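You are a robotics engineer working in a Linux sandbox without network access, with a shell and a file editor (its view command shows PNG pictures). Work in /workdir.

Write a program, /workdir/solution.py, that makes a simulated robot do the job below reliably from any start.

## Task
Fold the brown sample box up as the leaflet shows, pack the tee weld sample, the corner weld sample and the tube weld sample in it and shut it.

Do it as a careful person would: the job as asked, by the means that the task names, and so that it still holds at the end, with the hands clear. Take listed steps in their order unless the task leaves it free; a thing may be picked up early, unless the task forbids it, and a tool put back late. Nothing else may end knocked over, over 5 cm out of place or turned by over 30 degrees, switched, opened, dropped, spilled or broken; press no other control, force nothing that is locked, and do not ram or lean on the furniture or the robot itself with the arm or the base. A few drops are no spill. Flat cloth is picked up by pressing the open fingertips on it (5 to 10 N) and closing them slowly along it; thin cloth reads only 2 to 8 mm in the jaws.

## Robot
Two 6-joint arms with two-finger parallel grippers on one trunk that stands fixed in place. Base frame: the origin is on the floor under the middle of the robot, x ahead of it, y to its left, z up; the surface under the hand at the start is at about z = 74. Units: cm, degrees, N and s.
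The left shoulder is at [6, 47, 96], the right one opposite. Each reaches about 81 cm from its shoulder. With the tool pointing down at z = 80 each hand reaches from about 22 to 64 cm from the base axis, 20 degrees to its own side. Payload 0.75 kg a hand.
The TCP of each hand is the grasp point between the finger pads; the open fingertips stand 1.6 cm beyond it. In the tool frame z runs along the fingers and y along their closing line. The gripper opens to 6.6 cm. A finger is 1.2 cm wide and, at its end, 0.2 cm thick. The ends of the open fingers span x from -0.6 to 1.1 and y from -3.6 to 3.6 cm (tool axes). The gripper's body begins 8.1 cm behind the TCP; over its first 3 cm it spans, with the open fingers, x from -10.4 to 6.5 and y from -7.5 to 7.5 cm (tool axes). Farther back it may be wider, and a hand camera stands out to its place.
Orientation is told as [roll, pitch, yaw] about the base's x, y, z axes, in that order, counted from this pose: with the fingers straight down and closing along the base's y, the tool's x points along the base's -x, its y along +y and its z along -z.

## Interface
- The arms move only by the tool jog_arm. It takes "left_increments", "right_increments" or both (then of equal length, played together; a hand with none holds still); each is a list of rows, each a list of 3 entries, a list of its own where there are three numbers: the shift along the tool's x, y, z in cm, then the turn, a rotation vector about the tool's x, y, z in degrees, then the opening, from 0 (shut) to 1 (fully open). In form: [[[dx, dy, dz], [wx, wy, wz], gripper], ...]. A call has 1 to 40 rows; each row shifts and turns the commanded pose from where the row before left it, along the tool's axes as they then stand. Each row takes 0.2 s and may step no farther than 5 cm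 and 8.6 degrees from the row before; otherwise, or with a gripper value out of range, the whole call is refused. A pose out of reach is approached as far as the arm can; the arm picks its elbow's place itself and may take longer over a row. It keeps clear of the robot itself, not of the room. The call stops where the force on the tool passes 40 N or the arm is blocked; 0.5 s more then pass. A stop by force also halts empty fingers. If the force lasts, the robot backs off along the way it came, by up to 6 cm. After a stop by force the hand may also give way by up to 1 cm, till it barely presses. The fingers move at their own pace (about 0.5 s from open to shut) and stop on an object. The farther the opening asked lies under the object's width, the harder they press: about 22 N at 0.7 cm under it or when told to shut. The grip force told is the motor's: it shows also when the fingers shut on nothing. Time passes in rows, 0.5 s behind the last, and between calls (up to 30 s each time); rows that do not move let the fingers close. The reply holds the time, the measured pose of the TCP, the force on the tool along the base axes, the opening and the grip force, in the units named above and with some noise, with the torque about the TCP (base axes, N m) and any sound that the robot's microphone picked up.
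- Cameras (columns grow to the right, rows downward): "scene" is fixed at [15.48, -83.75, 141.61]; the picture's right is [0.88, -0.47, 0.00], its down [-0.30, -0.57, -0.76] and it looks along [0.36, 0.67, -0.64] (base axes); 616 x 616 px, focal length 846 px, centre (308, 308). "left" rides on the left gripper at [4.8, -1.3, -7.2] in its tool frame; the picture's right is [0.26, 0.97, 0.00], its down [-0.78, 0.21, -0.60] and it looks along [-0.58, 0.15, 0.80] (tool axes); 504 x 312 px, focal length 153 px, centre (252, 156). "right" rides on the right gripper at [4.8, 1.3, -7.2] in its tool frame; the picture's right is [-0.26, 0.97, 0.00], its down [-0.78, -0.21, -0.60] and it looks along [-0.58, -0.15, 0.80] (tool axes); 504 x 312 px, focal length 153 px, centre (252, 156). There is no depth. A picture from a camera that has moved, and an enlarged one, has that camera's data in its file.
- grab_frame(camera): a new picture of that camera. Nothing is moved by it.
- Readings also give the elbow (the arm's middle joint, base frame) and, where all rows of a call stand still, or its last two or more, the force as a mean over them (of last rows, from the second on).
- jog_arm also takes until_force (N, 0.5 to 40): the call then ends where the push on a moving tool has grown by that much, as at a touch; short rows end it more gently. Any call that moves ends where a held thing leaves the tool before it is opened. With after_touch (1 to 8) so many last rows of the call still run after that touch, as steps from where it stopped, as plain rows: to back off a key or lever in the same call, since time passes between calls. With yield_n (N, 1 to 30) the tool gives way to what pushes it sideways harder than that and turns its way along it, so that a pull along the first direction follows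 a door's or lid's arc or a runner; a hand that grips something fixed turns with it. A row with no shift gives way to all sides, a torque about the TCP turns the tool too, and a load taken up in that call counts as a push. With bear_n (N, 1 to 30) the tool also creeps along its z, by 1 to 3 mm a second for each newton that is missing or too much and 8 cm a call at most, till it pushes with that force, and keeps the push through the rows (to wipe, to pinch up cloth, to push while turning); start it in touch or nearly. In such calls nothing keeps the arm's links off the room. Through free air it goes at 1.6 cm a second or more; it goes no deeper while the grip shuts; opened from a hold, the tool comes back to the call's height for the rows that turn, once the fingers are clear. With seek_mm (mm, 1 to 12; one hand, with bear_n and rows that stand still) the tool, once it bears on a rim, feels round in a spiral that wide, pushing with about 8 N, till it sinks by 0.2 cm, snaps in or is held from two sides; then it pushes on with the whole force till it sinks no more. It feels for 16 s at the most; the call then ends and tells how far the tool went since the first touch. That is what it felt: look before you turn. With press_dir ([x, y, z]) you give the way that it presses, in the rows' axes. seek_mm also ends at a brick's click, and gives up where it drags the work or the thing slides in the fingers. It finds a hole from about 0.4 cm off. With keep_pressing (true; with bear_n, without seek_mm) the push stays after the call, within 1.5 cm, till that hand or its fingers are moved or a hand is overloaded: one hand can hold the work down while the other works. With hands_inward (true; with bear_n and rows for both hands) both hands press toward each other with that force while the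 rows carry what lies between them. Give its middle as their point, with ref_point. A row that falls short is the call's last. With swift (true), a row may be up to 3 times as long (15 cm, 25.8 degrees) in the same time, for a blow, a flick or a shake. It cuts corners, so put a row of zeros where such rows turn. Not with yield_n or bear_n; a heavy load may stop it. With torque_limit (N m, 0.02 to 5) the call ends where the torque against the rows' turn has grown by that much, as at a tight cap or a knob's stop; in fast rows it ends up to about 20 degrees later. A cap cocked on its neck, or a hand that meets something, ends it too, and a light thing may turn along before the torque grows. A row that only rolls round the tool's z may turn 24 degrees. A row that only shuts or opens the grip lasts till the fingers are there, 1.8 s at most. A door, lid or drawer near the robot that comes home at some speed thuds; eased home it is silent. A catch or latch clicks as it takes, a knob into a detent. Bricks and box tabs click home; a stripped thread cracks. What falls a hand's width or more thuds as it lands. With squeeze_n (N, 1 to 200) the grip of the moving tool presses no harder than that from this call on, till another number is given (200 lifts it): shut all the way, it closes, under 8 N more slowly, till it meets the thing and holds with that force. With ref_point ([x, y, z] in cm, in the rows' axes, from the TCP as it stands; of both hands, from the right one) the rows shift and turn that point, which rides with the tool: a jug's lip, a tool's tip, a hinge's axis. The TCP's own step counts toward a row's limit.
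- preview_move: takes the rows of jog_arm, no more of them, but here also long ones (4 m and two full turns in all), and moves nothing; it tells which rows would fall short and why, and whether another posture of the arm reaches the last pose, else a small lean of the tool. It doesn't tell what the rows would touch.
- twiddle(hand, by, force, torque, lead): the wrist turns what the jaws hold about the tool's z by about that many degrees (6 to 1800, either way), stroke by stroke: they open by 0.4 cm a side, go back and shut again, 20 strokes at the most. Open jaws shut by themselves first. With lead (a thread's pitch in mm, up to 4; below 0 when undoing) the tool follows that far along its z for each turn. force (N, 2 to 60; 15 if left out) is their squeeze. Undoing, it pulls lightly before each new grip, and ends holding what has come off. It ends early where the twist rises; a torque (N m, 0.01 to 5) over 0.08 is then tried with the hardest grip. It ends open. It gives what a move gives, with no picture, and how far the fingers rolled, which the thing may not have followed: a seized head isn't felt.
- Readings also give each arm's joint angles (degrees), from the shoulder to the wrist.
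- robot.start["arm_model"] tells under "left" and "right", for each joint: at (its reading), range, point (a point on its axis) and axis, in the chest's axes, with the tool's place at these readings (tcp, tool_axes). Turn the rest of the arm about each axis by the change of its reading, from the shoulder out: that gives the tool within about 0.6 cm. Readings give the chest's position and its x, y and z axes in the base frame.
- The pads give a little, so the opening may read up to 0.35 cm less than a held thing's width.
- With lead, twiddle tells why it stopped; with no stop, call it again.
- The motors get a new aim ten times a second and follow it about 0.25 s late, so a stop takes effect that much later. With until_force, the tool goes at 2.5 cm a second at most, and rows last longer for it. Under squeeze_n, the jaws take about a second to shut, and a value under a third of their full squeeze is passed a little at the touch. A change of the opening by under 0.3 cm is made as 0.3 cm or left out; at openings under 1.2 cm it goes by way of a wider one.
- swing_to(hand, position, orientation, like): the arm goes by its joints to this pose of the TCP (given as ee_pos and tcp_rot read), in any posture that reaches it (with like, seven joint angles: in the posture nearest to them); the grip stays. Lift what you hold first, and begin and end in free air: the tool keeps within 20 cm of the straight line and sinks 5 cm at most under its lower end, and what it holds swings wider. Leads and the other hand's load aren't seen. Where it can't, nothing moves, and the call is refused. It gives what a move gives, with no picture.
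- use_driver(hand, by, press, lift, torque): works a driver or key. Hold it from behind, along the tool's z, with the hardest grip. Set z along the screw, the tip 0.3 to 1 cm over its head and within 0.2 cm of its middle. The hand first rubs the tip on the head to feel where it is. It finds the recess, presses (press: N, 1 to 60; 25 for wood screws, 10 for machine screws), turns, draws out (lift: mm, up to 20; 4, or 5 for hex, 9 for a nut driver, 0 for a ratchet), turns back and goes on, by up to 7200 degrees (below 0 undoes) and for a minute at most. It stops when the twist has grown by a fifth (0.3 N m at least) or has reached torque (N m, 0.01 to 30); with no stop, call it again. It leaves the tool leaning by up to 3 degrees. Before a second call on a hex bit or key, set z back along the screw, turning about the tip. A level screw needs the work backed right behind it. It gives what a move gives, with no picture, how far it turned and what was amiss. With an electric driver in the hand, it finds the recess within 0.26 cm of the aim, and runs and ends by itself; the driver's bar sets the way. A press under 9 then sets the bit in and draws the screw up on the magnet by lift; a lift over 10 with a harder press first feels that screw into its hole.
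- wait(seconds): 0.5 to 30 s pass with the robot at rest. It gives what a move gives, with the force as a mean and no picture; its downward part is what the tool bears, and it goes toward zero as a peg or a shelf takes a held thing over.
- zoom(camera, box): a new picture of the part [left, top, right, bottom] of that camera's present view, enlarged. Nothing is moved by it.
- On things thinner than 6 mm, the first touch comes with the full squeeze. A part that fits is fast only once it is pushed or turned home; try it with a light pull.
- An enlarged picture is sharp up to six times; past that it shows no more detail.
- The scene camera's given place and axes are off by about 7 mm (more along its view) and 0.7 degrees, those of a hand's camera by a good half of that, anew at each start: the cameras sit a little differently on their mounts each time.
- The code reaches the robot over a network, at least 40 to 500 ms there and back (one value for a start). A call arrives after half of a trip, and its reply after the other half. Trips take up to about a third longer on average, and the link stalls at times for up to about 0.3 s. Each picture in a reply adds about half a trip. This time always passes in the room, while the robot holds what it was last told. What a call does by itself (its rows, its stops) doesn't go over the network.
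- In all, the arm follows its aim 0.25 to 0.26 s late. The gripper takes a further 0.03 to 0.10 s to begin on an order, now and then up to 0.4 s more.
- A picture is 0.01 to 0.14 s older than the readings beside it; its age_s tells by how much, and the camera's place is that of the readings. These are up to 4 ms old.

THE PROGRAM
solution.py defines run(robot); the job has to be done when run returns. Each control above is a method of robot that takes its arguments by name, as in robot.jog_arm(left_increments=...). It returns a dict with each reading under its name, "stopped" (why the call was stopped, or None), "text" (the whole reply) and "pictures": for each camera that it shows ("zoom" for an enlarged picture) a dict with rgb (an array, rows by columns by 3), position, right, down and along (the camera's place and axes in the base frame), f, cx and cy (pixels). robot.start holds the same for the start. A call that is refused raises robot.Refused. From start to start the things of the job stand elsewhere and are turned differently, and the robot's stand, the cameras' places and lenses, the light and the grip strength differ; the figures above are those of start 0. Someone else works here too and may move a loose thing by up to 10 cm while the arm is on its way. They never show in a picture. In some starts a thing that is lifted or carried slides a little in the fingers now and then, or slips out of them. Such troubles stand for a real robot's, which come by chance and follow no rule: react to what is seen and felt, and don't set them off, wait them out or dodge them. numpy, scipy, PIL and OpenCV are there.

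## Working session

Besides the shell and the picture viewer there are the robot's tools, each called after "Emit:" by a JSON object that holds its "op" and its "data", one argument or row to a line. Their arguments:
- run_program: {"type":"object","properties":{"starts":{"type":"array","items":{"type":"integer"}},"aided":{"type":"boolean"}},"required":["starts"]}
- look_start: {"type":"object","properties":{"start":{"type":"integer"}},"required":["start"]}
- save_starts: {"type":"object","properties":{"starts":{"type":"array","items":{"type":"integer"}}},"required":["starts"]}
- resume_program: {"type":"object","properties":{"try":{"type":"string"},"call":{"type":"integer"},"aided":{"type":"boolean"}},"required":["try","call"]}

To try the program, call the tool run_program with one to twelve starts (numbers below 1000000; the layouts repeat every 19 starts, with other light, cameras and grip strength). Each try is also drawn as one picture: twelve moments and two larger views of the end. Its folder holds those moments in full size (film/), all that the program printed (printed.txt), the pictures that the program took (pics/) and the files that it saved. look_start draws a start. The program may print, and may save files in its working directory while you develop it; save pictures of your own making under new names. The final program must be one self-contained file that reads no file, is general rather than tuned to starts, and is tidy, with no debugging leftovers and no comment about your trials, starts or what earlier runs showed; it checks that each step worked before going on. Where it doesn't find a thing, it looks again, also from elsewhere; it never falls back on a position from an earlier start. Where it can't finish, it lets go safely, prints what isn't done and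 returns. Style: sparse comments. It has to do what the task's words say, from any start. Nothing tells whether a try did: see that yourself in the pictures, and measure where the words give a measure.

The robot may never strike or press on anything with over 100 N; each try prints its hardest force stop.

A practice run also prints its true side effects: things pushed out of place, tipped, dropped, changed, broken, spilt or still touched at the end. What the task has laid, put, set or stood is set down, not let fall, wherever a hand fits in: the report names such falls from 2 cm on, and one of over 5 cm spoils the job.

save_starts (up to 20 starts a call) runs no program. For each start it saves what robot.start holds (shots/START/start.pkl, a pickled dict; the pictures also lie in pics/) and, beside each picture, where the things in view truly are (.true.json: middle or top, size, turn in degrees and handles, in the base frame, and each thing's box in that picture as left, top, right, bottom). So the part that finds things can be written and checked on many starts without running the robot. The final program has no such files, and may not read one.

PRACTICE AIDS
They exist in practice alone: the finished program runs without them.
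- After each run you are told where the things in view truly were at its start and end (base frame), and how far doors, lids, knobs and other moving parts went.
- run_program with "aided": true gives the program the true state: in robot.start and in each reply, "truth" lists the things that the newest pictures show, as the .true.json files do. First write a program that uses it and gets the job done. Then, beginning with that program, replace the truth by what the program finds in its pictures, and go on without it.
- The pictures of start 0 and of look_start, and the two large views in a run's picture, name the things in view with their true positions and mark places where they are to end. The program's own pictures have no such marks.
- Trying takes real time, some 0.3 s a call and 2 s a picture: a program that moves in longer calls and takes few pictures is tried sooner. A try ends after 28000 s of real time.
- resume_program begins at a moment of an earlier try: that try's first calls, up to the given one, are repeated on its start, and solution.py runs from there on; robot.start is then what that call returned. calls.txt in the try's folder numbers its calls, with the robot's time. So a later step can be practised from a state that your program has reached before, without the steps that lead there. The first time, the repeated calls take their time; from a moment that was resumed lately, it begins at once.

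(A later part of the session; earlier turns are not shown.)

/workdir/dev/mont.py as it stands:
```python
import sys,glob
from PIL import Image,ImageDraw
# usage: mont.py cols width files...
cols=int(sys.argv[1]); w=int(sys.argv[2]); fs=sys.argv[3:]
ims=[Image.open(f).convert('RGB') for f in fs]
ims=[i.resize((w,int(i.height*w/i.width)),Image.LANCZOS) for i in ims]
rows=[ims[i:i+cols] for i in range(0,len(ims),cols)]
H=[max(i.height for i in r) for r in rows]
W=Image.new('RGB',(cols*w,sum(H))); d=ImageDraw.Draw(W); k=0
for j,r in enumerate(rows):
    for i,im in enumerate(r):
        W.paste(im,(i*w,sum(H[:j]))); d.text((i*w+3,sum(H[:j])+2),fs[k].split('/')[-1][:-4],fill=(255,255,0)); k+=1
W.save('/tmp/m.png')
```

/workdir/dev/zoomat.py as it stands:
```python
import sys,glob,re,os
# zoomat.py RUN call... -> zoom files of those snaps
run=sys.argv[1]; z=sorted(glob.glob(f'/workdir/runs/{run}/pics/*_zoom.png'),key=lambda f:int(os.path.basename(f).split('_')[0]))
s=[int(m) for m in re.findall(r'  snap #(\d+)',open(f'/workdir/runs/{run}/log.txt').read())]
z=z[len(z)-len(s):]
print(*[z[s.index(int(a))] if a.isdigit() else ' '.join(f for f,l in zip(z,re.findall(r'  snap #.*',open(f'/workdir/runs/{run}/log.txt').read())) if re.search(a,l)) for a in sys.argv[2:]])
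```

```bash
cd /workdir; cat src/i_all.py; cat dev/h1.py; cat dev/lg.sh dev/lr.sh
```

```text
# ---------------------------------------------------------------- the whole job

FEET = {stage: [(s * x, y, 0) for x, y in points for s in SIDES] for stage, points in {
    'ears': [(15, -2), (15, 2), (9, -5.5)], 'front': [(9, -8.5)], 'roll': [(9, -7.5)],
    'back': [(6, -3.5), (6, 20)], 'leaves': [(6, -3.5), (6, 20)], 'lid': [(6, -5.5)]}.items()}


class Job(Packer):
    def choose_place(self, stage, angles, liked, plans):
        """Notes the place nearest to the liked one where the table bears the box and the hands can do a stage's steps."""
        now, best = self.box, (-np.inf, None)
        self.box = Box(now.place, angles)
        plans = [plan() for plan in plans]
        changes = np.array(list(product(np.arange(-12, 12.1, 1.5), np.arange(-18, 18.1, 1.5), range(-24, 25, 6))))
        for cost, place in sorted(zip(length(changes / (7, 7, 20)), liked + changes), key=lambda c: c[0]):
            if 2 - cost <= best[0]:
                break
            self.box = Box(place, angles)
            if self.inland(self.box.world(FEET[stage])).min() > 0 and apart(self.card_balls(), self.leaflet) > 1:
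                margin = 2
                for i, plan in enumerate(plans):
                    margin = min(margin, (self.share(*plan) or [-np.inf])[0])
                    if margin - cost <= best[0]:
                        plans.insert(0, plans.pop(i))
                        break
                else:
                    best = (margin - cost, place)
        self.box = now
        note('place', stage, best)
        if best[1] is None:
            raise Trouble('there is no room to fold the box')
        self.places[stage] = best[1]

    def plan_places(self, side=1):
        """Where each stage is done: with the lid pointing ahead and to the left or, failing that, to the right."""
        def liked(x, y, yaw):
            return vec(x, y * side, 90 + side * (yaw - 90))

        tray = {**WALLS, **TRAY}
        try:
            self.choose_place('ears', {**WALLS, **dict.fromkeys(EARS, -20)}, liked(37.5, -5, -42),
                              [partial(self.side_plan, s) for s in SIDES] + [partial(self.ear_plan, name) for name in EARS])
            self.choose_place('front', WALLS, liked(42, 0, -52), [partial(self.tilt_plan, 'front')])
            self.choose_place('roll', {**WALLS, 'front': 44}, self.places['front'], [self.roll_plan, self.right_plan])
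            self.choose_place('back', tray, liked(38, 0, -36), [partial(self.tilt_plan, 'back')])
            self.choose_place('leaves', {**tray, 'back': 42}, liked(34, -6, -36),
                              [partial(plan, name) for plan in (self.bend_plan, self.crease_plan) for name in LEAVES])
            self.choose_place('lid', {**tray, 'back': 40, 'flap': 60, **dict.fromkeys(LEAVES[:2], 95)}, liked(35, -1, -33), [self.shut_plan])
        except Trouble:
            if side < 0:
                raise
            self.plan_places(-1)

    def placed(self, stage, within):
        return self.box.off(self.places[stage]) < (within if self.inland(self.box.world(FEET[stage])).min() > -1 else 1.3)

    def bring(self, stage, within):
        """Drags or carries the box to the place for a stage, unless it is near enough."""
        for _ in range(14):
            if self.placed(stage, within):
                return
            (self.carry if self.locked else self.drag)(self.places[stage])
            within = 1.3
        raise Trouble('the box does not come to its place')

    def insist(self, what, step, done, stage=None, tries=4):
        """Repeats a step until it has worked: after trouble from a fresh look, and at another place if this one is cramped."""
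        cramped = None
        for attempt in range(tries):
            if not self.doubts and done():
                break
            self.whim = 0.4 * attempt
            try:
                if self.doubts:
                    self.relook()
                if stage and cramped:
                    self.choose_place(stage, self.box.angles, self.box.place, [lambda: cramped.plan])
                if stage and not done():
                    self.bring(stage, 0 if cramped else 3)
                cramped = None
                if not done():
                    note('STEP', what, attempt)
                    step()
            except Trouble as trouble:
                note('TROUBLE', what, trouble)
                snap(self)
                cramped = trouble if isinstance(trouble, Cramped) else None
                self.recover()
        failed, self.whim = self.doubts or not done(), 0
        if failed:
            raise Trouble('could not ' + what)

    def settle(self, stage):
        self.insist('bring the box within reach', partial(self.bring, stage, 1.3), partial(self.placed, stage, 1.3))

    def clear_the_way(self):
        stops = [self.box.place, *self.drag_stops(self.places['ears']), *self.places.values()]
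        swept = np.concatenate([Box(a).towards(b, t).bent(TRAY if i >= len(stops) - 4 else {}).spots()[::2]
                                for i, (a, b) in enumerate(zip(stops, stops[1:])) for t in np.linspace(0, 1, 9)])
        for name in SAMPLES:
            self.insist('put the %s sample aside' % name, partial(self.park, name, swept), lambda: not self.in_the_way(name, swept), tries=6)

    def reached(self, name, angle):
        return lambda: self.box.angles[name] > angle

    def prepare(self):
        self.find_things()
        views = self.take_stock(4)
        self.table = table_sides(views)
        self.spot_samples(views)
        self.plan_places()
        save(self, 'survey')
        self.clear_the_way()
        save(self, 'cleared')
        self.settle('ears')
        self.take_stock(4)

    def fold_sides(self):
        for s in SIDES:
            self.insist('fold a side up', partial(self.fold_side, s), self.reached(('side', s), 76), 'ears', tries=6)
        save(self, 'sides')
        for name in EARS:
            self.insist('fold an ear in', partial(self.fold_ear, name), self.reached(name, 62), 'ears')

    def fold_front(self):
        self.insist('raise the front wall', partial(self.raise_wall, 'front'), self.reached('front', 28), 'front')
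        save(self, 'raised')
        self.insist('lock the front wall', self.lock_front, lambda: self.locked, 'roll', tries=5)

    def lock_front(self):
        self.right_sides()
        self.roll_front()

    def fold_back(self):
        self.insist('raise the back wall', partial(self.raise_wall, 'back'), lambda: self.box.angles['back'] + self.box.angles['base'] > 33, 'back')

    def fold_leaf(self, name):
        (self.bend if self.box.angles[name] < 24 else self.crease)(name)

    def fold_leaves(self):
        for least in ((24, 24, 24), (90, 90, 50)):
            for name, angle in zip(LEAVES, least):
                self.insist('fold the wings and the flap', partial(self.fold_leaf, name), self.reached(name, angle), 'leaves', tries=5)
            save(self, 'leaves%d' % angle)

    def pack_all(self):
        self.insist('set the tray down', self.lower, lambda: self.box.angles['base'] < 10)
        self.settle('lid')
        save(self, 'carried')
        for name in SAMPLES:
            self.insist('pack the %s sample' % name, partial(self.pack, name), partial(self.packed, name), tries=7)

    def shut_lid(self):
        self.insist('shut the lid', self.shut, lambda: self.box.angles['back'] + self.box.angles['lid'] > 166, 'lid')
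        self.withdraw()


STAGES = {'finding the things': Job.prepare, 'folding the sides and ears': Job.fold_sides, 'locking the front wall': Job.fold_front,
          'raising the back wall': Job.fold_back, 'folding the wings and the flap': Job.fold_leaves,
          'packing the samples': Job.pack_all, 'shutting the lid': Job.shut_lid}


def run(robot):
    job, left = Job(robot), list(STAGES)
    try:
        while left:
            STAGES[left[0]](job)
            left.pop(0)
    except Trouble as trouble:
        print('Gave up: %s. Not done: %s.' % (trouble, ', '.join(left)))
        try:
            job.withdraw()
        except Trouble:
            print('The hands could not draw back fully.')


_peek=peek
def peek(j,tag,*vals):
    _peek(j,tag,*vals)
    if not _G.get('aborted') and tag==[None,None,'over','half','down'][int(abs(j.robot.start['left_ee_pos'][0])*100)%5]:
        _G['aborted']=1; raise Trouble('TEST ABORT')
#!/bin/sh
# lg.sh RUN_START 'from pattern' [lines]: a tidy piece of one log
cd /workdir; sed -n "/$2/,\$p" runs/$1/log.txt | grep -vE "${X:-sample\?|  gap|misses}" | sed -E 's/array//g; s/([0-9]\.[0-9]{2})[0-9]+/\1/g; s/ +/ /g; s/[()]//g' | head -${3:-30} | cut -c1-${W:-190}
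#!/bin/sh
# lr.sh RUN 'grep' [lines]
grep -E "$2" /workdir/runs/$1/log.txt | sed -E "s/(${D:-lbe|rbe})=[0-9/-]+ //g; s/array|np.float64//g; s/([0-9]\.[0-9]{2})[0-9]+/\1/g; s/ +/ /g; s/[()]//g" | cut -c1-${W:-140} | head -${3:-30}
```

```bash
cd /workdir; for s in 38 48; do echo "== $s"; W=220 dev/lg.sh 095_start$s 'STEP fold an ear in' 70 | tail -48; done
```

```text
== 38
 STOP 271 stopped in row 23 left hand: the held thing left the tool; the commanded pose is now the measured one
 snap #273 t=403 flat ls=94/97 rs=90/88 lfe=-25/-28 rfe=-35/-34 lbe=-28/172 rbe=-36/-34 [ 37.9 -8.3 316.7] err[ 0.4 -0.8 0.7]
 look #277 t=407 441/23 ls=99/89 rs=89/88 lfe=-27/-28 rfe=-39/-34 lbe=92/98 rbe=-36/-34 [ 38.1 -8. 315.1] err[ 0.6 -0.5 -0.9]
STEP fold an ear in 0
share 2.16, 'left', 1, 8, 6, -9, 26, -30, 0
 look #282 t=412 491/3 ls=96/89 rs=90/88 lfe=-29/-28 rfe=-36/-34 lbe=92/98 rbe=-35/-34 [ 38.2 -8.1 315.4] err[ 0.6 -0.7 -0.6]
 snap #287 t=423 flat ls=96/88 rs=90/88 lfe=-29/162 rfe=-36/-34 lbe=92/98 rbe=-35/-34 [ 38.3 -8.5 315.4] err[ 0.4 -0.8 0.4]
 look #291 t=426 420/11 ls=96/88 rs=89/88 lfe=96/87 rfe=-35/-34 lbe=92/98 rbe=-35/-34 [ 38.6 -8.4 314.3] err[ 0.7 -0.7 -0.7]
STEP fold an ear in 0
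share 3.0, 'right', -1, 0, -6, 12, 26, -60, 0
 look #296 t=433 368/12 ls=96/88 rs=88/88 lfe=96/87 rfe=-37/-34 lbe=92/98 rbe=-35/-34 [ 38.5 -8.4 313.9] err[ 0.6 -0.6 -1.1]
 STOP 300 stopped in row 24 right hand: the held thing left the tool; the commanded pose is now the measured one
 snap #302 t=446 flat ls=96/88 rs=88/90 lfe=96 rfe=-37/-34 lbe=92/98 rbe=-35/172 [ 38.2 -7.9 313.9] err[ 0.5 -0.4 -0.1]
 look #306 t=450 348/10 ls=96/88 rs=88/87 lfe=96/87 rfe=-34/-34 lbe=92/98 rbe=97/97 [ 38.4 -8.2 313.9] err[ 0.7 -0.7 -0.1]
STEP fold an ear in 0
share 3.0, 'right', 1, 15, -6, 12, 26, -60, 0
 look #310 t=454 424/12 ls=96/88 rs=88/87 lfe=96 rfe=-35/-34 lbe=92/98 rbe=97/97 [ 38.4 -8.2 313.7] err[ 0.7 -0.7 -0.3]
 snap #313 t=462 flat ls=96/88 rs=88/87 lfe=96 rfe=-35/164 lbe=92/98 rbe=97/97 [ 38.4 -8.2 313.7] err[ 0.7 -0.7 -0.3]
 look #317 t=465 441/7 ls=96/88 rs=88/86 lfe=96 rfe=87/87 lbe=93/98 rbe=97/97 [ 38.4 -8.2 313.4] err[ 0.7 -0.7 -0.6]
CHECKPOINT fold_sides #317 t=465 real 455
drag {'left': [-0., 17.], 'right': [-0., -3.]} [ 43.75 1.21 313.4 ]
 look #322 t=471 345/4 ls=97/88 rs=88/86 lfe=96/87 rfe=87/87 lbe=93 rbe=98 [ 38.4 -7.9 313.7] err[ 0.7 -0.6 -0.3]
 look #332 t=485 357/6 ls=96/88 rs=90/86 lfe=96/86 rfe=87/86 lbe=93/98 rbe=98/97 [ 43.2 -0.1 312.8] err[ 0.7 -0.7 -0.2]
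drag {'left': [-6., 17.], 'right': [ 0. , -7.6]} [ 43.5 1.5 308. ]
 look #336 t=488 294/15 ls=96/88 rs=88 lfe=96/86 rfe=87/86 lbe=94/98 rbe=98 [ 43.2 -0.1 312.7] err[ 0.7 -0.7 -0.3]
 look #346 t=499 302/15 ls=95/88 rs=88/86 lfe=96/86 rfe=87/86 lbe=95/98 rbe=98 [ 43.1 0.9 308.9] err[ 0.7 -0.7 -0.1]
STEP raise the front wall 0
share 1.28, 'left', -1, -1, 40, 270, 22, -70, 18
 look #350 t=504 391/78 ls=94/88 rs=86/86 lfe=96/86 rfe=87/86 lbe=95/98 rbe=98/97 [ 43. 1. 308.4] err[ 0.6 -0.6 -0.6]
 snap #354 t=514 peak ls=94/90 rs=86/86 lfe=96/86 rfe=87/86 lbe=95/98 rbe=98/97 fw=0/13 wt=0/5 iw=0/4 [ 43. 1. 308.4] err[ 2.6 1.9 -0.6] TILT 22
 look #360 t=533 443/41 ls=96/90 rs=85/86 lfe=96/85 rfe=86/86 lbe=95/98 rbe=98/97 fw=2/1 wt=0/1 iw=0/1 [ 43. 0.4 308.1] err[ 0.6 -0.6 -0.9]
STEP raise the front wall 1
share 1.22, 'left', -1, -1, 40, 270, 22, -70, 18
 look #364 t=535 400/70 ls=97/90 rs=84/86 lfe=96/85 rfe=86/86 lbe=95/98 rbe=98/97 fw=2/1 wt=0/1 iw=0/1 [ 43. 0.4 308.1] err[ 0.6 -0.6 -0.9]
 snap #368 t=544 peak ls=97/89 rs=84/86 lfe=96/85 rfe=86/86 lbe=95/98 rbe=98/97 fw=2/13 wt=0/5 iw=0/4 [ 43. 0.4 308.1] err[ 2.8 1.9 -0.9] TILT 21
 look #374 t=564 443/44 ls=97/90 rs=84/86 lfe=96/85 rfe=86/86 lbe=95/98 rbe=98/97 fw=2/1 wt=0/1 iw=0/1 [ 42.9 -0.1 307.7] err[ 0.5 -0.6 -0.3]
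STEP raise the front wall 2
share 1.03, 'left', -1, -1, 40, 270, 22, 70, 18
 look #378 t=568 484/92 ls=95/90 rs=87/86 lfe=96/85 rfe=84/86 lbe=95/98 rbe=98/97 fw=3/1 wt=0/1 iw=0/1 [ 43.1 -0.1 307.7] err[ 0.7 -0.6 -0.3]
 snap #382 t=577 peak ls=95/89 rs=87/86 lfe=96/85 rfe=84/86 lbe=95/98 rbe=98/97 fw=3/13 wt=0/5 iw=0/4 [ 43.1 -0.1 307.7] err[ 2.9 2.2 -1.3] TILT 21
 look #388 t=597 492/51 ls=95/90 rs=86/86 lfe=96/85 rfe=84/86 lbe=95/98 rbe=98/97 fw=3/1 wt=0/1 iw=0/1 [ 42.9 -0.8 307.3] err[ 0.7 -0.5 -0.7]
STEP raise the front wall 3
share 0.68, 'left', -1, -1, 40, 300, 29, -70, 18
 look #392 t=600 355/81 ls=98/90 rs=87/86 lfe=96/85 rfe=84/86 lbe=95/98 rbe=98/97 fw=3/1 wt=0/1 iw=0/1 [ 42.9 -0.9 307.1] err[ 0.7 -0.6 -0.9]
 snap #396 t=609 peak ls=98/90 rs=87/86 lfe=96/85 rfe=84/86 lbe=95/98 rbe=98/97 fw=3/13 wt=0/6 iw=0/4 [ 42.9 -0.9 307.1] err[ 3. 2. -0.9] TILT 23
 look #402 t=629 372/44 ls=99/90 rs=86/86 lfe=96/85 rfe=84/86 lbe=95/98 rbe=98/97 fw=3/1 wt=0/1 iw=0/1 [ 42.7 -1.5 306.2] err[ 0.7 -0.6 -0.8]
GAVE UP could not raise the front wall
 snap #403 t=629 ls=99/90 rs=86/86 lfe=96/85 rfe=84/86 lbe=95/98 rbe=98/97 fw=3/1 wt=0/1 iw=0/1 [ 42.7 -1.5 306.2] err[ 0.7 -0.6 -0.8]
== 48
drag {'left': [-6., 12.], 'right': [-0., -3.]} [ 43.5 -3.5 -66. ]
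 look #201 t=299 237/3 ls=96/88 rs=80/79 lfe=96/31 rfe=-27/-27 lbe=98/96 rbe=-27/-27 [ 44.6 -6.3 -60.1] err[0.5 0.5 0.9]
 look #211 t=310 310/3 ls=95/88 rs=80/79 lfe=96/31 rfe=-27/-27 lbe=97/96 rbe=-27 [ 44.3 -3.6 -63.6] err[0.5 0.6 0.4]
STEP fold an ear in 0
TROUBLE fold an ear in the hands cannot get at the box
 snap #212 t=310 ls=95/88 rs=80/79 lfe=96/31 rfe=-27/-27 lbe=97/96 rbe=-27 [ 44.3 -3.6 -63.6] err[0.5 0.6 0.4]
 look #218 t=318 484/15 ls=92/88 rs=80/79 lfe=96/31 rfe=-28/-27 lbe=96/96 rbe=-28/-27 [ 44.2 -3.7 -63.8] err[0.4 0.5 0.2]
place ears 1.01, [ 42.69, -2.21, -69.82]
drag {'left': [-6., 17.], 'right': [-6. , -7.6]} [ 42.69 -2.21 -69.82]
 look #222 t=323 348/21 ls=95/88 rs=80 lfe=96/31 rfe=-28/-27 lbe=96/96 rbe=-30 [ 44.3 -3.6 -63.7] err[0.5 0.6 0.3]
 look #230 t=332 375/25 ls=94/88 rs=78 lfe=96/26 rfe=-28/-27 lbe=96/96 rbe=-29 [ 42.9 -2.4 -69.2] err[0.5 0.5 0.8]
STEP fold an ear in 1
share 1.32, 'right', 1, 0, -6, -9, 12, -30, 0
 look #234 t=335 464/3 ls=94/88 rs=79/79 lfe=96/26 rfe=-27/-27 lbe=97/96 rbe=-29/-27 [ 42.7 -2.5 -69.3] err[0.3 0.4 0.7]
 STOP 238 stopped in row 23 right hand: the held thing left the tool; the commanded pose is now the measured one
 snap #240 t=348 flat ls=94/87 rs=79/86 lfe=96/16 rfe=-27/-27 lbe=97/96 rbe=-29/170 [ 42.7 -2.8 -69.3] err[0.4 0.2 1.7]
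 look #244 t=352 393/18 ls=93/87 rs=82/83 lfe=96/16 rfe=-27/-27 lbe=97/96 rbe=97/97 [ 42.7 -2.6 -70.3] err[0.4 0.4 0.7]
STEP fold an ear in 0
share 3.0, 'right', 1, 15, -6, 12, 26, 0, 0
 look #249 t=357 466/37 ls=92/86 rs=86/83 lfe=96 rfe=-28/-27 lbe=97/96 rbe=97/97 [ 42.8 -2.5 -70.6] err[0.5 0.5 0.4]
 snap #254 t=367 flat ls=92/86 rs=86/88 lfe=96 rfe=-28/165 lbe=97/96 rbe=97/97 [ 42.8 -2.2 -70.6] err[0.6 0.6 1.4]
 look #258 t=370 398/3 ls=92/86 rs=87/85 lfe=96 rfe=80/87 lbe=95/96 rbe=96/97 [ 42.6 -2.4 -71.1] err[0.4 0.4 0.9]
CHECKPOINT fold_sides #258 t=370 real 397
drag {'left': [-6., 17.], 'right': [-6. , -7.6]} [ 43.5 1.5 -52. ]
 look #263 t=376 396/31 ls=93/86 rs=88 lfe=96/26 rfe=80/87 lbe=95/96 rbe=96 [ 42.6 -2.3 -70.8] err[0.5 0.5 0.2]
 look #273 t=387 363/30 ls=94/86 rs=87 lfe=96/26 rfe=80/87 lbe=95/96 rbe=96 [ 43.9 1.3 -53.1] err[0.3 0.5 0.9]
STEP raise the front wall 0
share 1.73, 'left', -1, -1, 40, 270, 22, -70, 18
 look #277 t=391 352/3 ls=89/86 rs=87/85 lfe=96/26 rfe=82/87 lbe=95/96 rbe=98/97 [ 43.9 1.3 -53.1] err[0.3 0.5 0.9]
 snap #281 t=400 peak ls=89/84 rs=87/85 lfe=96/27 rfe=82/86 lbe=95/96 rbe=98/97 fw=0/6 iw=0/1 [ 43.9 1.3 -53.1] err[ 3. 3.6 -1.1] TILT 25
 look #287 t=420 380/1 ls=91/90 rs=87/85 lfe=96/28 rfe=82/86 lbe=95/96 rbe=98/97 fw=1/1 iw=0/1 [ 43.9 0.6 -53.8] err[0.4 0.5 1.2]
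STEP raise the front wall 1
share 1.65, 'left', -1, -1, 40, 270, 22, -70, 18
 look #291 t=421 358/1 ls=92/90 rs=87/85 lfe=96/28 rfe=82/86 lbe=95/96 rbe=99/97 fw=1/1 iw=0/1 [ 43.9 0.6 -53.8] err[0.4 0.5 1.2]
 snap #295 t=430 peak ls=92/84 rs=87/85 lfe=96/29 rfe=82/86 lbe=95/96 rbe=99/97 fw=1/6 iw=0/1 [ 43.9 0.6 -53.8] err[ 2.7 3.2 -0.8] TILT 25
 look #301 t=449 386/2 ls=91/90 rs=87/85 lfe=96/30 rfe=82/86 lbe=95/96 rbe=99/97 fw=1/1 iw=0/1 [ 43.6 0.1 -54.4] err[0.4 0.5 0.6]
STEP raise the front wall 2
share 1.58, 'left', -1, -1, 40, 270, 29, 70, 18
 look #305 t=452 452/6 ls=92/90 rs=87/85 lfe=96/30 rfe=82/86 lbe=95/96 rbe=98/97 iw=0/1 [ 43.6 0.1 -54.4] err[0.4 0.5 0.6]
 snap #309 t=461 peak ls=92/83 rs=87/85 lfe=96/31 rfe=82/86 lbe=95/96 rbe=98/97 fw=0/7 iw=0/1 [ 43.6 0.1 -54.4] err[ 3.1 3.2 -2.4] TILT 34
 look #315 t=480 474/1 ls=92/90 rs=87/85 lfe=96/31 rfe=82/86 lbe=95/96 rbe=97/97 iw=0/1 [ 43.2 -0.4 -55. ] err[0.3 0.5 1. ]
STEP raise the front wall 3
share 1.43, 'left', -1, -1, 40, 330, 29, 70, 18
 look #319 t=483 482/25 ls=92/90 rs=87/85 lfe=96/31 rfe=82/86 lbe=95/96 rbe=98/97 iw=0/1 [ 43.2 -0.4 -55.1] err[0.3 0.5 0.9]
 snap #323 t=493 peak ls=92/82 rs=87/85 lfe=96/33 rfe=82/86 lbe=95/96 rbe=98/97 fw=1/8 wt=0/1 iw=0/1 [ 43.2 -0.4 -55.1] err[ 3. 3.2 -3.1] TILT 35
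 look #329 t=512 487/24 ls=92/90 rs=87/85 lfe=96/33 rfe=82/86 lbe=95/96 rbe=98/97 wt=0/1 iw=0/1 [ 43. -0.8 -55.6] err[0.3 0.5 0.4]
GAVE UP could not raise the front wall
 snap #330 t=512 ls=92/90 rs=87/85 lfe=96/33 rfe=82/86 lbe=95/96 rbe=98/97 wt=0/1 iw=0/1 [ 43. -0.8 -55.6] err[0.3 0.5 0.4]
```

```bash
cd /workdir; for s in 39 43 45 46 47 49 55 56; do echo "== $s"; grep -A4 'STEP raise the front' runs/095_start$s/log.txt | grep -E 'share|peak' | sed -E 's/array//g; s/([0-9]\.[0-9]{2})[0-9]+/\1/g; s/ +/ /g; s/[()]//g' | cut -c1-220; done; python3 dev/zoomat.py 095_start38 354; python3 dev/zoomat.py 095_start48 281;  python3 dev/zoomat.py 095_start49 'peak.*fw='
```

```text
== 39
share 1.03, 'left', -1, -1, 40, 270, 22, 70, 18
 snap #232 t=360 peak ls=89/91 rs=88 lfe=97/89 rfe=95 lbe=93/96 rbe=96/91 fw=0/86 wt=0/5 iw=0/4 [ 45.3 -0.6 -54.8] err[4.6 3.3 0.2] TILT 96
== 43
share 0.92, 'left', -1, -1, 40, 270, 22, 70, 18
 snap #290 t=461 peak ls=86/90 rs=89 lfe=84/91 rfe=94 lbe=96/98 rbe=92/92 fw=0/89 wt=0/3 iw=0/2 fl=0/1 [ 42.9 0.5 -50.9] err[4.6 4. 0.1] TILT 94
== 45
share 1.63, 'left', -1, -1, 40, 270, 22, -70, 18
 snap #270 t=395 peak ls=90/92 rs=87/85 lfe=97/91 rfe=95/88 lbe=79/96 rbe=102/96 fw=0/76 wt=0/4 iw=0/2 [ 43.1 1.6 -52.3] err[4.7 3.5 1.7] TILT 82
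== 46
share 1.42, 'left', -1, -1, 40, 270, 22, -70, 18
 snap #226 t=343 peak ls=87/90 rs=93 lfe=97/90 rfe=95 lbe=90/93 rbe=95/92 fw=0/91 wt=0/3 iw=0/2 [ 43.7 -0.3 -56.2] err[ 4.3 3.2 -0.2] TILT 95
== 47
share 1.77, 'left', -1, -1, 40, 270, 22, -70, 18
 snap #449 t=683 peak ls=93/91 rs=86/85 lfe=95/84 rfe=92/88 lbe=98/98 rbe=96/92 fw=0/21 iw=0/1 [ 43.2 7.5 -44.6] err[0.6 3.1 0.4] TILT 18
share 0.70, 'left', -1, -1, 35, 270, 22, 70, 18
 snap #463 t=718 peak ls=92/91 rs=95 lfe=95/89 rfe=89 lbe=98/98 rbe=94/92 fw=21/84 wt=0/5 iw=0/4 [ 42.9 6.1 -44.9] err[2.7 5. 2.1] TILT 95
== 49
share 1.32, 'left', -1, -1, 40, 270, 22, -70, 18
 snap #271 t=398 peak ls=93/89 rs=89 lfe=85/90 rfe=86 lbe=91/93 rbe=93/92 fw=0/91 wt=0/4 [ 45.3 0.2 -56. ] err[ 4.5 3.4 -1. ] TILT 95
== 55
share 1.27, 'left', -1, -1, 40, 270, 22, -70, 18
 snap #230 t=358 peak ls=90/92 rs=92/86 lfe=97/89 rfe=82/89 lbe=96/98 rbe=103/91 fw=0/77 wt=0/4 iw=0/3 [ 44.2 -0.8 -56.3] err[4.1 2.7 0.7] TILT 84
== 56
share 1.03, 'left', -1, -1, 40, 270, 22, 70, 18
 snap #245 t=434 peak ls=95/92 rs=87 lfe=96/89 rfe=96/89 lbe=98/100 rbe=96/98 fw=0/82 wt=0/2 iw=0/1 [ 43.3 0.7 -50.8] err[3.4 3.7 2.2] TILT 85
/workdir/runs/095_start38/pics/381_zoom.png
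/workdir/runs/095_start48/pics/305_zoom.png
/workdir/runs/095_start49/pics/297_zoom.png
```

```bash
cd /workdir; python3 dev/mont.py 3 1800 runs/095_start38/pics/381_zoom.png runs/095_start48/pics/305_zoom.png runs/095_start49/pics/297_zoom.png; sed -n 350,360p runs/095_start38/calls.txt | cut -c1-300; cat dev/dbg.py
```

```text
350 504.6 s grab_frame
351 506.5 s jog_arm
352 508.1 s jog_arm
353 513.6 s jog_arm
354 513.7 s zoom
355 524.4 s wait
356 530.3 s jog_arm
357 532.9 s jog_arm
358 533.0 s grab_frame
359 533.2 s grab_frame
360 533.4 s grab_frame
import pickle, base64, zlib, time, traceback
np.set_printoptions(precision=2,suppress=True,linewidth=200)
_log=open('log.txt','w'); _G={'spy':None,'v':None}
def note(*a):
    _log.write(' '.join(str(round(float(x),2)) if isinstance(x,(float,np.floating)) else str(x) for x in a).replace('np.float64','').replace('\n',' ')+'\n'); _log.flush()
def tparse(r):
    t=r.get('truth',[]); t=t['things'] if isinstance(t,dict) else t
    return {x['name'].replace('brown sample box ','').replace('brown sample box','box'):x for x in t}
SHORT={'left side':('ls',('side',-1)),'right side':('rs',('side',1)),'left front ear':('lfe',('front ear',-1)),'right front ear':('rfe',('front ear',1)),'left back ear':('lbe',('back ear',-1)),'right back ear':('rbe',('back ear',1)),'front wall':('fw','front'),'wall top':('wt','top'),'inner wall':('iw','inner'),'back wall':('bw','back'),'lid':('lid','lid'),'left lid wing':('lw',('wing',-1)),'right lid wing':('rw',('wing',1)),'lid flap':('fl','flap')}
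def angs(j,T,box=None):
    box=box or j.box; out=[]
    for k,(s,n) in SHORT.items():
        e=box.angles[n]+(box.angles['base'] if n=='back' else 0); t=T[k]['now'] if k in T else None
        if n in j.locked and (t is None or abs(t-e)<15) or j.locked and 'ear' in k and (t is None or abs(t-e)<15): continue
        if abs(e)>1 or t is not None and abs(t)>1: out.append(f"{s}={e:.0f}"+(f"/{t:.0f}" if t is not None else ''))
    if box.angles['base']>1: out.append(f"base={box.angles['base']:.0f}")
    out.append(str(box.place.round(1)))
    if 'box' in T: d=box.place-[*T['box']['centre'][:2],T['box']['yaw']]; d[2]=wrap(d[2]); out.append('err'+str(d.round(1))+(f" TILT {T['box']['tilt']}" if T['box']['tilt'] else ''))
    return ' '.join(out)
class Spy:
    def __init__(s,robot,n=0): s._r=robot; s.n=n; s.start=robot.start; s.Refused=robot.Refused; s.clock=0; s.T={}; s.aided='truth' in robot.start; _G['spy']=s; s.t0=time.time()
    def __getattr__(s,k):
        f=getattr(s._r,k)
        def g(**kw):
            r=f(**kw); s.n+=1; s.clock=r.get('clock',s.clock)
            if k=='grab_frame': _G['md5']=hashlib.md5(np.ascontiguousarray(r['pictures'][kw['camera']]['rgb']).tobytes()).hexdigest()
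            if k in('jog_arm','wait','swing_to'): s.T={}
            else: s.T.update(tparse(r))
            for l in r['text'].split('\n'):
                if any(w in l.lower() for w in ('click','thud','sound','heard','crack')): note('  SOUND',l[:150])
            if k=='jog_arm':
                if r['stopped']: note('  STOP',s.n,r['stopped'][:120])
                for l in r['text'].split('\n'):
                    if any(w in l for w in ('short','clear','reach','itself')): note('  TEXT',s.n,l[:200])
            return r
        return g
def stamp(j): return f'#{j.robot.n} t={j.robot.clock:.0f}'
def snap(j,p=(0,0,2),half=18,tag='',*vals):
    if not j.box: return
    v=_G['v']; P=j.box.world(p); u,w=v.project(P); s=half*v.f/((P-v.eye)@v.axes[:,2])
    s=min(s,307); u=np.clip(u,s,616-s); w=np.clip(w,s,616-s)
    j.robot.zoom(camera='scene',box=[int(u-s),int(w-s),int(u+s),int(w+s)]); note('  snap',stamp(j),tag,*vals,angs(j,j.robot.T))
def peek(j,tag,*vals):
    if j.robot.aided: snap(j,(0,2,2),18,tag,*vals)
    else: note('  peek',stamp(j),tag,*vals)
def looked(j,views,box,matched,missed,wide): note('  look',stamp(j),'WIDE'*wide,f'{matched}/{missed}',angs(j,j.robot.T,box))
def spotted(j,views,found):
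    T=j.robot.T; out=[]
    for k,p in found.items():
        t=T.get(k+' weld sample'); out.append(f'{k} {p.round(1)}'+(' err'+str((p-[*t['centre'][:2],t['yaw']]).round(1)) if t else ''))
    note('  spotted',stamp(j),*out)
def _plain(o):
    if isinstance(o,dict): return {k:_plain(v) for k,v in o.items()}
    if isinstance(o,list): return [_plain(v) for v in o]
    if isinstance(o,tuple): return tuple(_plain(v) for v in o)
    if type(o).__name__ in ('Box','Arm'): return ('@',type(o).__name__,_plain(o.__dict__))
    return o
def _rich(o):
    if isinstance(o,dict): return {k:_rich(v) for k,v in o.items()}
    if isinstance(o,list): return [_rich(v) for v in o]
    if isinstance(o,tuple) and len(o)==3 and isinstance(o[0],str) and o[0]=='@':
        x=globals()[o[1]].__new__(globals()[o[1]]); x.__dict__.update(_rich(o[2])); return x
    if isinstance(o,tuple): return tuple(_rich(v) for v in o)
    return o
class Enough(Exception): pass
import hashlib
_view,_relook=Bench.view,Bench.relook
def _v(j,camera):
    v=_view(j,camera); _G.setdefault('views',[]).append(dict(cam=camera,md5=_G['md5'],eye=v.eye,axes=v.axes,f=v.f,centre=v.centre,q=getattr(v,'q',None))); return v
def _r(j,hoped=()):
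    _G['views']=[]; d=dict(n=j.robot.n,box=_plain(j.box),hoped=dict(hoped),doubts=list(j.doubts),locked=list(j.locked),arms={h:(a.q+a.offset,a.gap) for h,a in j.rig.arms.items()},shoulders={h:a.shoulder for h,a in j.rig.arms.items()},table=j.table,by=traceback.extract_stack()[-2].name)
    try: return _relook(j,hoped)
    finally:
        d.update(views=_G['views'],found=_plain(j.box),truth=dict(j.robot.T))
        with open('looks.pkl','ab') as f: pickle.dump(d,f)
Bench.view,Bench.relook=_v,_r
def save(j,name):
    d={k:v for k,v in j.__dict__.items() if k not in('robot','rig','sightings','rng')}
    pickle.dump(dict(job=_plain(d),arms=_plain(j.rig.arms),n=j.robot.n,scene=_G['pic'],stage=_G['stage']),open(f'ck_{name}.pkl','wb'))
    note('CHECKPOINT',name,stamp(j),f'real {time.time()-j.robot.t0:.0f}')
    if name==UNTIL: raise Enough
def run(robot):
    if STATE is None or robot.start.get('clock',0)<1:
        j=Job(Spy(robot)); _G['pic']={**robot.start['pictures']['scene'],'rgb':np.zeros((4,4,3),np.uint8)}; first=0
    else:
        d=min((pickle.loads(zlib.decompress(base64.b64decode(x))) for x in STATE),key=lambda d:sum(length(d['arms'][h][2]['told'][0]-robot.start[h+'_ee_pos']) for h in HANDS)); j=Job.__new__(Job); j.__dict__.update(_rich(d['job'])); j.robot=Spy(robot,d['n']); j.rng=np.random.default_rng(0); j.sightings=[]; j.surveyed=[]
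        j.rig=Rig.__new__(Rig); j.rig.robot=j.robot; j.rig.arms=_rich(d['arms']); j.rig.heard=''; j.rig.carrying=None; j.rig.adrift=False; j.rig.take(robot.start); _G['pic']=d['scene']; first=d['stage']
    _G['v']=View(_G['pic'])
    try:
        if 'experiment' in globals(): return experiment(j)
        for i,(name,stage) in list(enumerate(STAGES.items()))[first:]:
            _G['stage']=i; stage(j); _G['stage']=i+1; save(j,stage.__name__)
        note('DONE',stamp(j))
    except Enough: pass
    except Trouble as e:
        note('GAVE UP',e); snap(j)
    except Exception:
        note('CRASH',traceback.format_exc()[-900:])
```

View /tmp/m.png

```text
read_image /tmp/m.png failed: ret.returncode=1, ret.stderr=b'convert: the picture is 5400x1800 pixels; each side may be at most 4096\n'
```

```bash
cd /workdir; python3 dev/mont.py 3 600 runs/095_start38/pics/381_zoom.png runs/095_start48/pics/305_zoom.png runs/095_start49/pics/297_zoom.png
```

```text
(no output)
```

View /tmp/m.png

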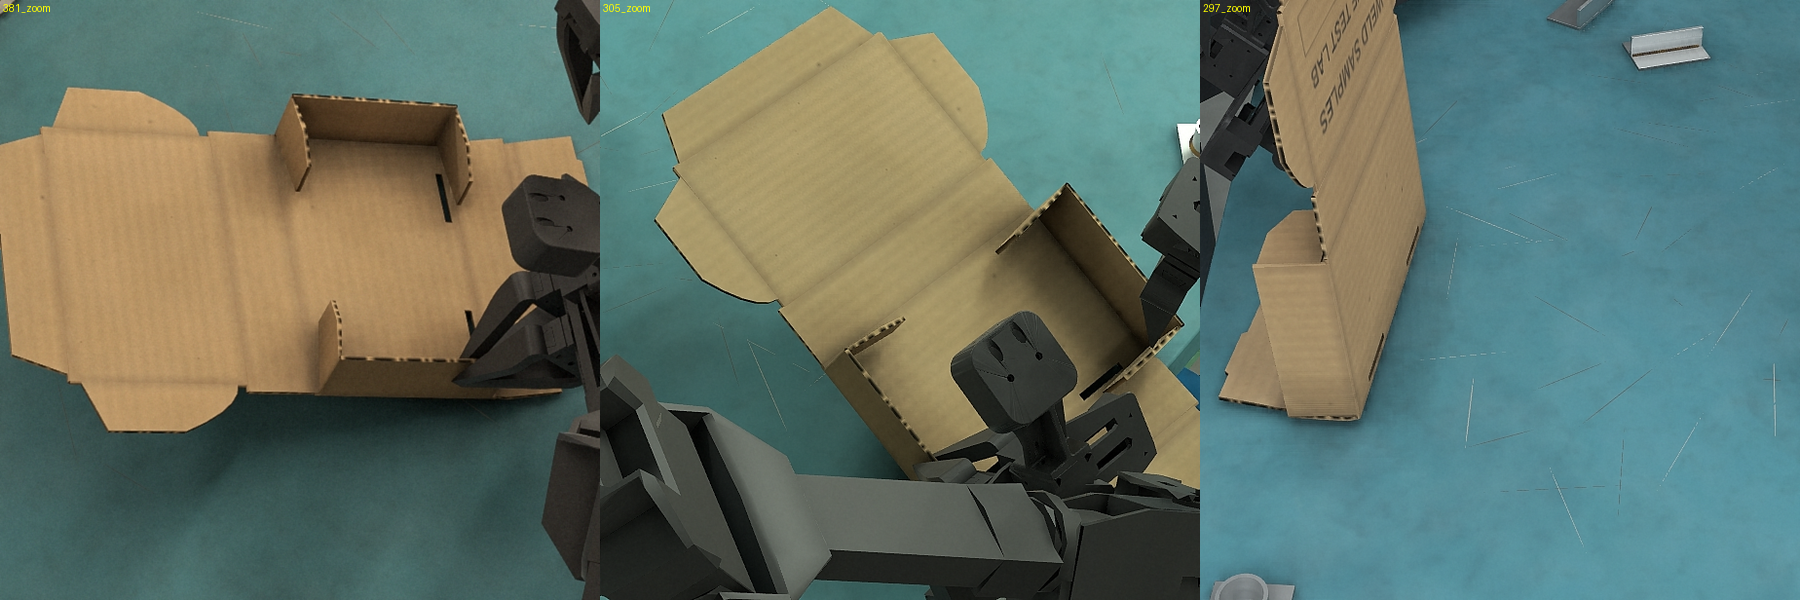

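```bash
cd /workdir; for s in 39 43 46; do echo "== $s"; X='look|sample|  gap|misses|share' W=200 dev/lg.sh 095_start$s 'STEP lock the front' 34 | sed -E 's/(lbe|rbe)=[0-9/-]+ //g; s/ err.*//; s/STOP ([0-9]+) stopped in row/STOP \1/' | cut -c1-150; done
```

```text
== 39
STEP lock the front wall 0
 snap #256 t=401 up [-0.08 0.09 0.11] ls=95/92 rs=90/86 lfe=97/103 rfe=93/104 fw=51/91 wt=0/24 iw=0/12 [ 45.4 -0.2 -55.7]
 snap #258 t=404 over [-0.14 0.27 0.22] ls=95/92 rs=90/86 lfe=97/108 rfe=93/108 fw=51/92 wt=0/73 iw=0/12 [ 45.4 -0.1 -55.7]
 snap #260 t=406 half [-0.19 0.55 0.78] 0.31 ls=95/92 rs=90/90 lfe=97/104 rfe=93/103 fw=51/91 wt=0/73 iw=0/44 [ 45.4 -0.1 -55.7]
 snap #262 t=408 down [-0.12 0.47 1.33] 0.19 ls=95/92 rs=90/91 lfe=97/96 rfe=93/95 fw=51/91 wt=0/92 iw=0/42 [ 45.5 0. -55.7]
TROUBLE lock the front wall the inner wall does not go down
 snap #263 t=408 ls=95/92 rs=90/91 lfe=97/96 rfe=93/95 fw=51/91 wt=0/92 iw=0/42 [ 45.5 0. -55.7]
STEP lock the front wall 1
TROUBLE lock the front wall the hands cannot get at the box
 snap #279 t=428 ls=95/92 rs=89/87 lfe=97/88 rfe=89/89 fw=53/52 wt=23/53 iw=63/21 [ 45.2 0.8 -55.8]
place roll 1.02, [ 43.69, -0.74, -37.7 ]
drag {'left': [-6., 17.], 'right': [0., 3.]} [ 43.69 -0.74 -37.7 ]
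drag {'left': [-6., 17.], 'right': [0., 3.]} [ 43.69 -0.74 -37.7 ]
STEP lock the front wall 2
 snap #331 t=495 up [ 0.03 -0. 0.16] ls=94/92 rs=87/86 lfe=97/95 rfe=87/95 fw=54/91 wt=21/53 iw=54/21 [ 43.1 -0.4 -41.2]
 snap #333 t=497 over [-0.1 -0.13 -0.25] ls=94/92 rs=87/86 lfe=97/89 rfe=87/89 fw=54/86 wt=21/75 iw=54/28 [ 43.2 -0.2 -41.2]
 snap #335 t=499 half [ 0.18 0.3 -0.25] 0.01 ls=94/92 rs=87/90 lfe=97/90 rfe=87/91 fw=54/90 wt=21/98 iw=54/41 [ 43.2 -0.2 -41.2]
 snap #337 t=501 down [0.2 0.45 0.4 ] 0.18 ls=94/92 rs=87/90 lfe=97/90 rfe=87/91 fw=54/90 wt=21/98 iw=54/55 [ 43.2 -0.2 -41.2]
 snap #339 t=502 closed 1.88 ls=94/92 rs=87/90 lfe=97/90 rfe=87/91 fw=54/90 wt=21/96 iw=54/59 [ 43.2 -0.1 -41.2]
 STOP 341 4 right hand: the force on the tool passed its limit at 46 N the readings are from after the stop; th
TROUBLE lock the front wall a hand was stopped: stopped in row 4 right hand: the force on the tool passed its limit at 46 N the readings are from afte
 snap #342 t=507 ls=94/92 rs=87/90 lfe=97/90 rfe=87/90 fw=54/90 wt=21/95 iw=54/60 [ 43.3 -0.1 -41.2]
STEP lock the front wall 3
TROUBLE lock the front wall the hands cannot get at the box
 snap #358 t=524 ls=96/92 rs=87/87 lfe=97/88 rfe=87/88 fw=52/52 wt=83/56 iw=54/34 [ 43.7 -0.9 -42.5]
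place roll 1.26, [ 43.84, -3.96, -30.1 ]
drag {'left': [ 0., 17.], 'right': [-0., 3.]} [ 43.84 -3.96 -30.1 ]
STEP lock the front wall 4
TROUBLE lock the front wall the hands cannot get at the box
 snap #388 t=560 ls=98/92 rs=90/87 lfe=97 rfe=87/88 fw=50/51 wt=78/56 iw=53/34 [ 43.6 -3.7 -34.3]
GAVE UP could not lock the front wall
 snap #395 t=568 ls=95/92 rs=90/87 lfe=97/88 rfe=87/88 fw=51/51 wt=76/56 iw=53/34 [ 43.7 -3.8 -33.9]
== 43
STEP lock the front wall 0
 snap #314 t=510 up [-0.14 -0.1 -0.06] ls=95/92 rs=97/91 lfe=84/108 rfe=91/108 fw=51/92 wt=0/22 iw=0/12 [ 43.4 0.4 -50.6]
 snap #316 t=513 over [-0.16 0.06 -0.11] ls=95/92 rs=97/91 lfe=84/107 rfe=91/107 fw=51/92 wt=0/78 iw=0/11 [ 43.5 0.5 -50.6]
TROUBLE lock the front wall TEST ABORT
 snap #317 t=513 ls=95/92 rs=97/91 lfe=84/107 rfe=91/107 fw=51/92 wt=0/78 iw=0/11 [ 43.5 0.5 -50.6]
drag {'left': [ 0., 12.]} [ 43.2 1.85 -52.69]
drag {'left': [ 0., 17.], 'right': [-0., 3.]} [ 43.5 1.5 -46. ]
STEP lock the front wall 1
 snap #369 t=583 up [ 0.27 -0.27 0.03] ls=96/92 rs=95/91 lfe=84/96 rfe=88/96 fw=50/91 wt=20/44 iw=28/1 [ 43. 2.3 -49.1]
 snap #371 t=586 over [0.51 0.6 1.48] ls=96/92 rs=95/91 lfe=84/92 rfe=88/91 fw=50/90 wt=20/62 iw=28/3 [ 43.2 2.5 -49.1]
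 snap #373 t=588 half [0.5 1.08 1.77] 1.66 ls=96/92 rs=95/91 lfe=84/92 rfe=88/90 fw=50/87 wt=20/87 iw=28/8 [ 43.2 2.5 -49.1]
 snap #375 t=590 down [0.53 1.16 2.36] 2.72 ls=96/92 rs=95/91 lfe=84/92 rfe=88/90 fw=50/80 wt=20/93 iw=28/8 [ 43.2 2.5 -49.1]
TROUBLE lock the front wall the inner wall does not go down
 snap #376 t=590 ls=96/92 rs=95/91 lfe=84/92 rfe=88/90 fw=50/80 wt=20/93 iw=28/8 [ 43.2 2.5 -49.1]
STEP lock the front wall 2
 snap #400 t=626 up [ 0.33 -0.14 -0.05] ls=97/92 rs=94/91 lfe=85/92 rfe=87/92 fw=52/91 wt=22/54 iw=37/0 [ 43. 1.8 -49.9]
 snap #402 t=630 over [ 0.35 -0.12 -0.01] ls=97/92 rs=94/91 lfe=85/92 rfe=87/90 fw=52/84 wt=22/84 iw=37/11 [ 43.1 2. -49.9]
 snap #404 t=632 half [ 0.36 0.16 -0.25] -0.16 ls=97/92 rs=94/91 lfe=85/91 rfe=87/90 fw=52/88 wt=22/99 iw=37/43 [ 43.1 2. -49.9]
 snap #406 t=634 down [0.46 0.44 0.17] 0.17 ls=97/92 rs=94/91 lfe=85/91 rfe=87/90 fw=52/89 wt=22/98 iw=37/57 [ 43.1 2. -49.9]
 snap #408 t=636 closed 1.85 ls=97/92 rs=94/91 lfe=85/91 rfe=87/90 fw=52/91 wt=22/91 iw=37/66 [ 43.1 2.1 -49.9]
 STOP 411 3 right hand: the force on the tool passed its limit at 40 N the readings are from after the stop; th
TROUBLE lock the front wall a hand was stopped: stopped in row 3 right hand: the force on the tool passed its limit at 40 N the readings are from afte
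 snap #412 t=643 ls=97/92 rs=94/91 lfe=85/91 rfe=87/90 fw=52/90 wt=22/85 iw=37/75 [ 43.2 2.1 -49.9]
STEP lock the front wall 3
TROUBLE lock the front wall the hands cannot get at the box
 snap #428 t=663 ls=97/92 rs=94/92 lfe=86 rfe=87/89 fw=50/53 wt=63/57 iw=35/45 [ 44.4 2.4 -47.3]
place roll 1.08, [ 41.52, 0.87, -52.94]
drag {'left': [ 0., 17.], 'right': [-0., 3.]} [ 41.52 0.87 -52.94]
STEP lock the front wall 4
 snap #466 t=718 up [-0.51 -0.23 0.8 ] ls=95/92 rs=98/91 lfe=86/112 rfe=87/112 fw=49/92 wt=67/57 iw=33/45 [ 42. 2.2 -50.5]
 snap #468 t=722 over [-0.15 0.42 1.28] ls=95/92 rs=98/91 lfe=86/113 rfe=87/113 fw=49/92 wt=67/57 iw=33/45 [ 42.1 2.4 -50.5]
 snap #470 t=724 half [-0.1 0.5 1.78] 0.2 ls=95/92 rs=98/91 lfe=86/114 rfe=87/114 fw=49/92 wt=67/57 iw=33/45 [ 42.2 2.5 -50.5]
 snap #472 t=726 down [-0.11 0.54 2.39] 0.26 ls=95/92 rs=98/91 lfe=86/116 rfe=87/116 fw=49/92 wt=67/62 iw=33/46 [ 42.2 2.5 -50.5]
TROUBLE lock the front wall the inner wall does not go down
== 46
STEP lock the front wall 0
 snap #250 t=386 up [-0.07 -0.15 -0.07] ls=96/92 rs=92/87 lfe=97/103 rfe=95/103 fw=53/91 wt=0/20 iw=0/12 [ 44.1 -0. -56. ]
 snap #252 t=388 over [-0.11 -0.06 -0.02] ls=96/92 rs=92/87 lfe=97/107 rfe=95/107 fw=53/92 wt=0/72 iw=0/12 [ 44.1 0. -56. ]
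 snap #254 t=391 half [-0.12 0.32 0.7 ] 0.3 ls=96/92 rs=92/89 lfe=97/102 rfe=95/101 fw=53/91 wt=0/74 iw=0/40 [ 44.1 0. -56. ]
 STOP 255 4 right hand: the held thing left the tool; the commanded pose is now the measured one
 snap #257 t=394 down [-0.1 0.22 0.98] 0.14 ls=96/92 rs=92/90 lfe=97/91 rfe=95/91 fw=53/91 wt=0/94 iw=0/45 [ 44.2 0.2 -56. ]
 snap #259 t=396 closed 1.43 ls=96/92 rs=92/90 lfe=97/92 rfe=95/91 fw=53/91 wt=0/96 iw=0/57 [ 44.4 0.4 -56. ]
 STOP 261 3 right hand: the force on the tool passed its limit at 40 N the readings are from after the stop; th
TROUBLE lock the front wall a hand was stopped: stopped in row 3 right hand: the force on the tool passed its limit at 40 N the readings are from afte
 snap #262 t=401 ls=96/92 rs=92/90 lfe=97/92 rfe=95/91 fw=53/91 wt=0/97 iw=0/57 [ 44.4 0.4 -56. ]
drag {'left': [-6., 17.], 'right': [0., 3.]} [ 43.5 -3. -52. ]
STEP lock the front wall 1
 snap #300 t=451 up [-0.28 0.19 0.2 ] ls=95/92 rs=93/88 lfe=97/90 rfe=94/90 fw=61/91 wt=-3/56 iw=91/31 [ 43.2 -2.6 -53.6]
 snap #302 t=453 over [ 0.05 -0.04 -0.27] ls=95/92 rs=93/88 lfe=97/89 rfe=94/89 fw=61/81 wt=-3/76 iw=91/37 [ 43.3 -2.4 -53.6]
 snap #304 t=456 half [-0.06 0.35 -0.31] 0.01 ls=95/92 rs=93/89 lfe=97/89 rfe=94/89 fw=61/87 wt=-3/90 iw=91/51 [ 43.3 -2.4 -53.6]
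 snap #306 t=457 down [-0.05 0.55 0.16] 0.12 ls=95/92 rs=93/90 lfe=97/90 rfe=94/90 fw=61/89 wt=-3/98 iw=91/59 [ 43.3 -2.4 -53.6]
 snap #308 t=459 closed 1.77 ls=95/92 rs=93/90 lfe=97/90 rfe=94/90 fw=61/89 wt=-3/91 iw=91/67 [ 43.4 -2.4 -53.6]
 STOP 311 2 right hand: the force on the tool passed its limit at 45 N the readings are from after the stop; th
TROUBLE lock the front wall a hand was stopped: stopped in row 2 right hand: the force on the tool passed its limit at 45 N the readings are from afte
 snap #312 t=465 ls=95/92 rs=93/89 lfe=97/90 rfe=94/90 fw=61/90 wt=-3/86 iw=91/74 [ 43.4 -2.3 -53.6]
STEP lock the front wall 2
 snap #336 t=498 up [-0.23 0.15 0.7 ] ls=96/92 rs=92/87 lfe=97/100 rfe=94/100 fw=61/91 wt=13/57 iw=99/56 [ 43.1 -1.8 -58. ]
 snap #338 t=502 over [0.4 0.69 1.11] ls=96/92 rs=92/87 lfe=97/95 rfe=94/95 fw=61/91 wt=13/57 iw=99/56 [ 43.2 -1.7 -58. ]
 snap #340 t=503 half [0.42 0.79 1.56] 0.13 ls=96/92 rs=92/87 lfe=97/103 rfe=94/103 fw=61/91 wt=13/57 iw=99/56 [ 43.3 -1.7 -58. ]
 snap #342 t=505 down [0.42 0.86 2.2 ] 0.22 ls=96/92 rs=92/87 lfe=97/106 rfe=94/105 fw=61/91 wt=13/57 iw=99/54 [ 43.3 -1.6 -58. ]
TROUBLE lock the front wall the inner wall does not go down
 snap #343 t=505 ls=96/92 rs=92/87 lfe=97/106 rfe=94/105 fw=61/91 wt=13/57 iw=99/54 [ 43.3 -1.6 -58. ]
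drag {'left': [-6., 17.], 'right': [0., 3.]} [ 43.5 -3. -52. ]
STEP lock the front wall 3
 snap #381 t=558 up [-0.23 0.46 0.5 ] ls=94/92 rs=92/88 lfe=97 rfe=94/90 fw=54/91 wt=34/57 iw=80/55 [ 43.6 -2.9 -53. ]
 snap #383 t=561 over [-0.01 0.88 1.36] ls=94/92 rs=92/88 lfe=97 rfe=94/89 fw=54/86 wt=34/62 iw=80/55 [ 43.6 -2.8 -53. ]
 snap #385 t=563 half [0.04 1.21 1.84] -0.07 ls=94/92 rs=92/88 lfe=97 rfe=94/90 fw=54/90 wt=34/66 iw=80/55 [ 43.6 -2.8 -53. ]
 snap #387 t=565 down [0.05 1.26 2.48] 0.0 ls=94/92 rs=92/88 lfe=97 rfe=94/90 fw=54/90 wt=34/66 iw=80/55 [ 43.6 -2.8 -53. ]
TROUBLE lock the front wall the inner wall does not go down
```

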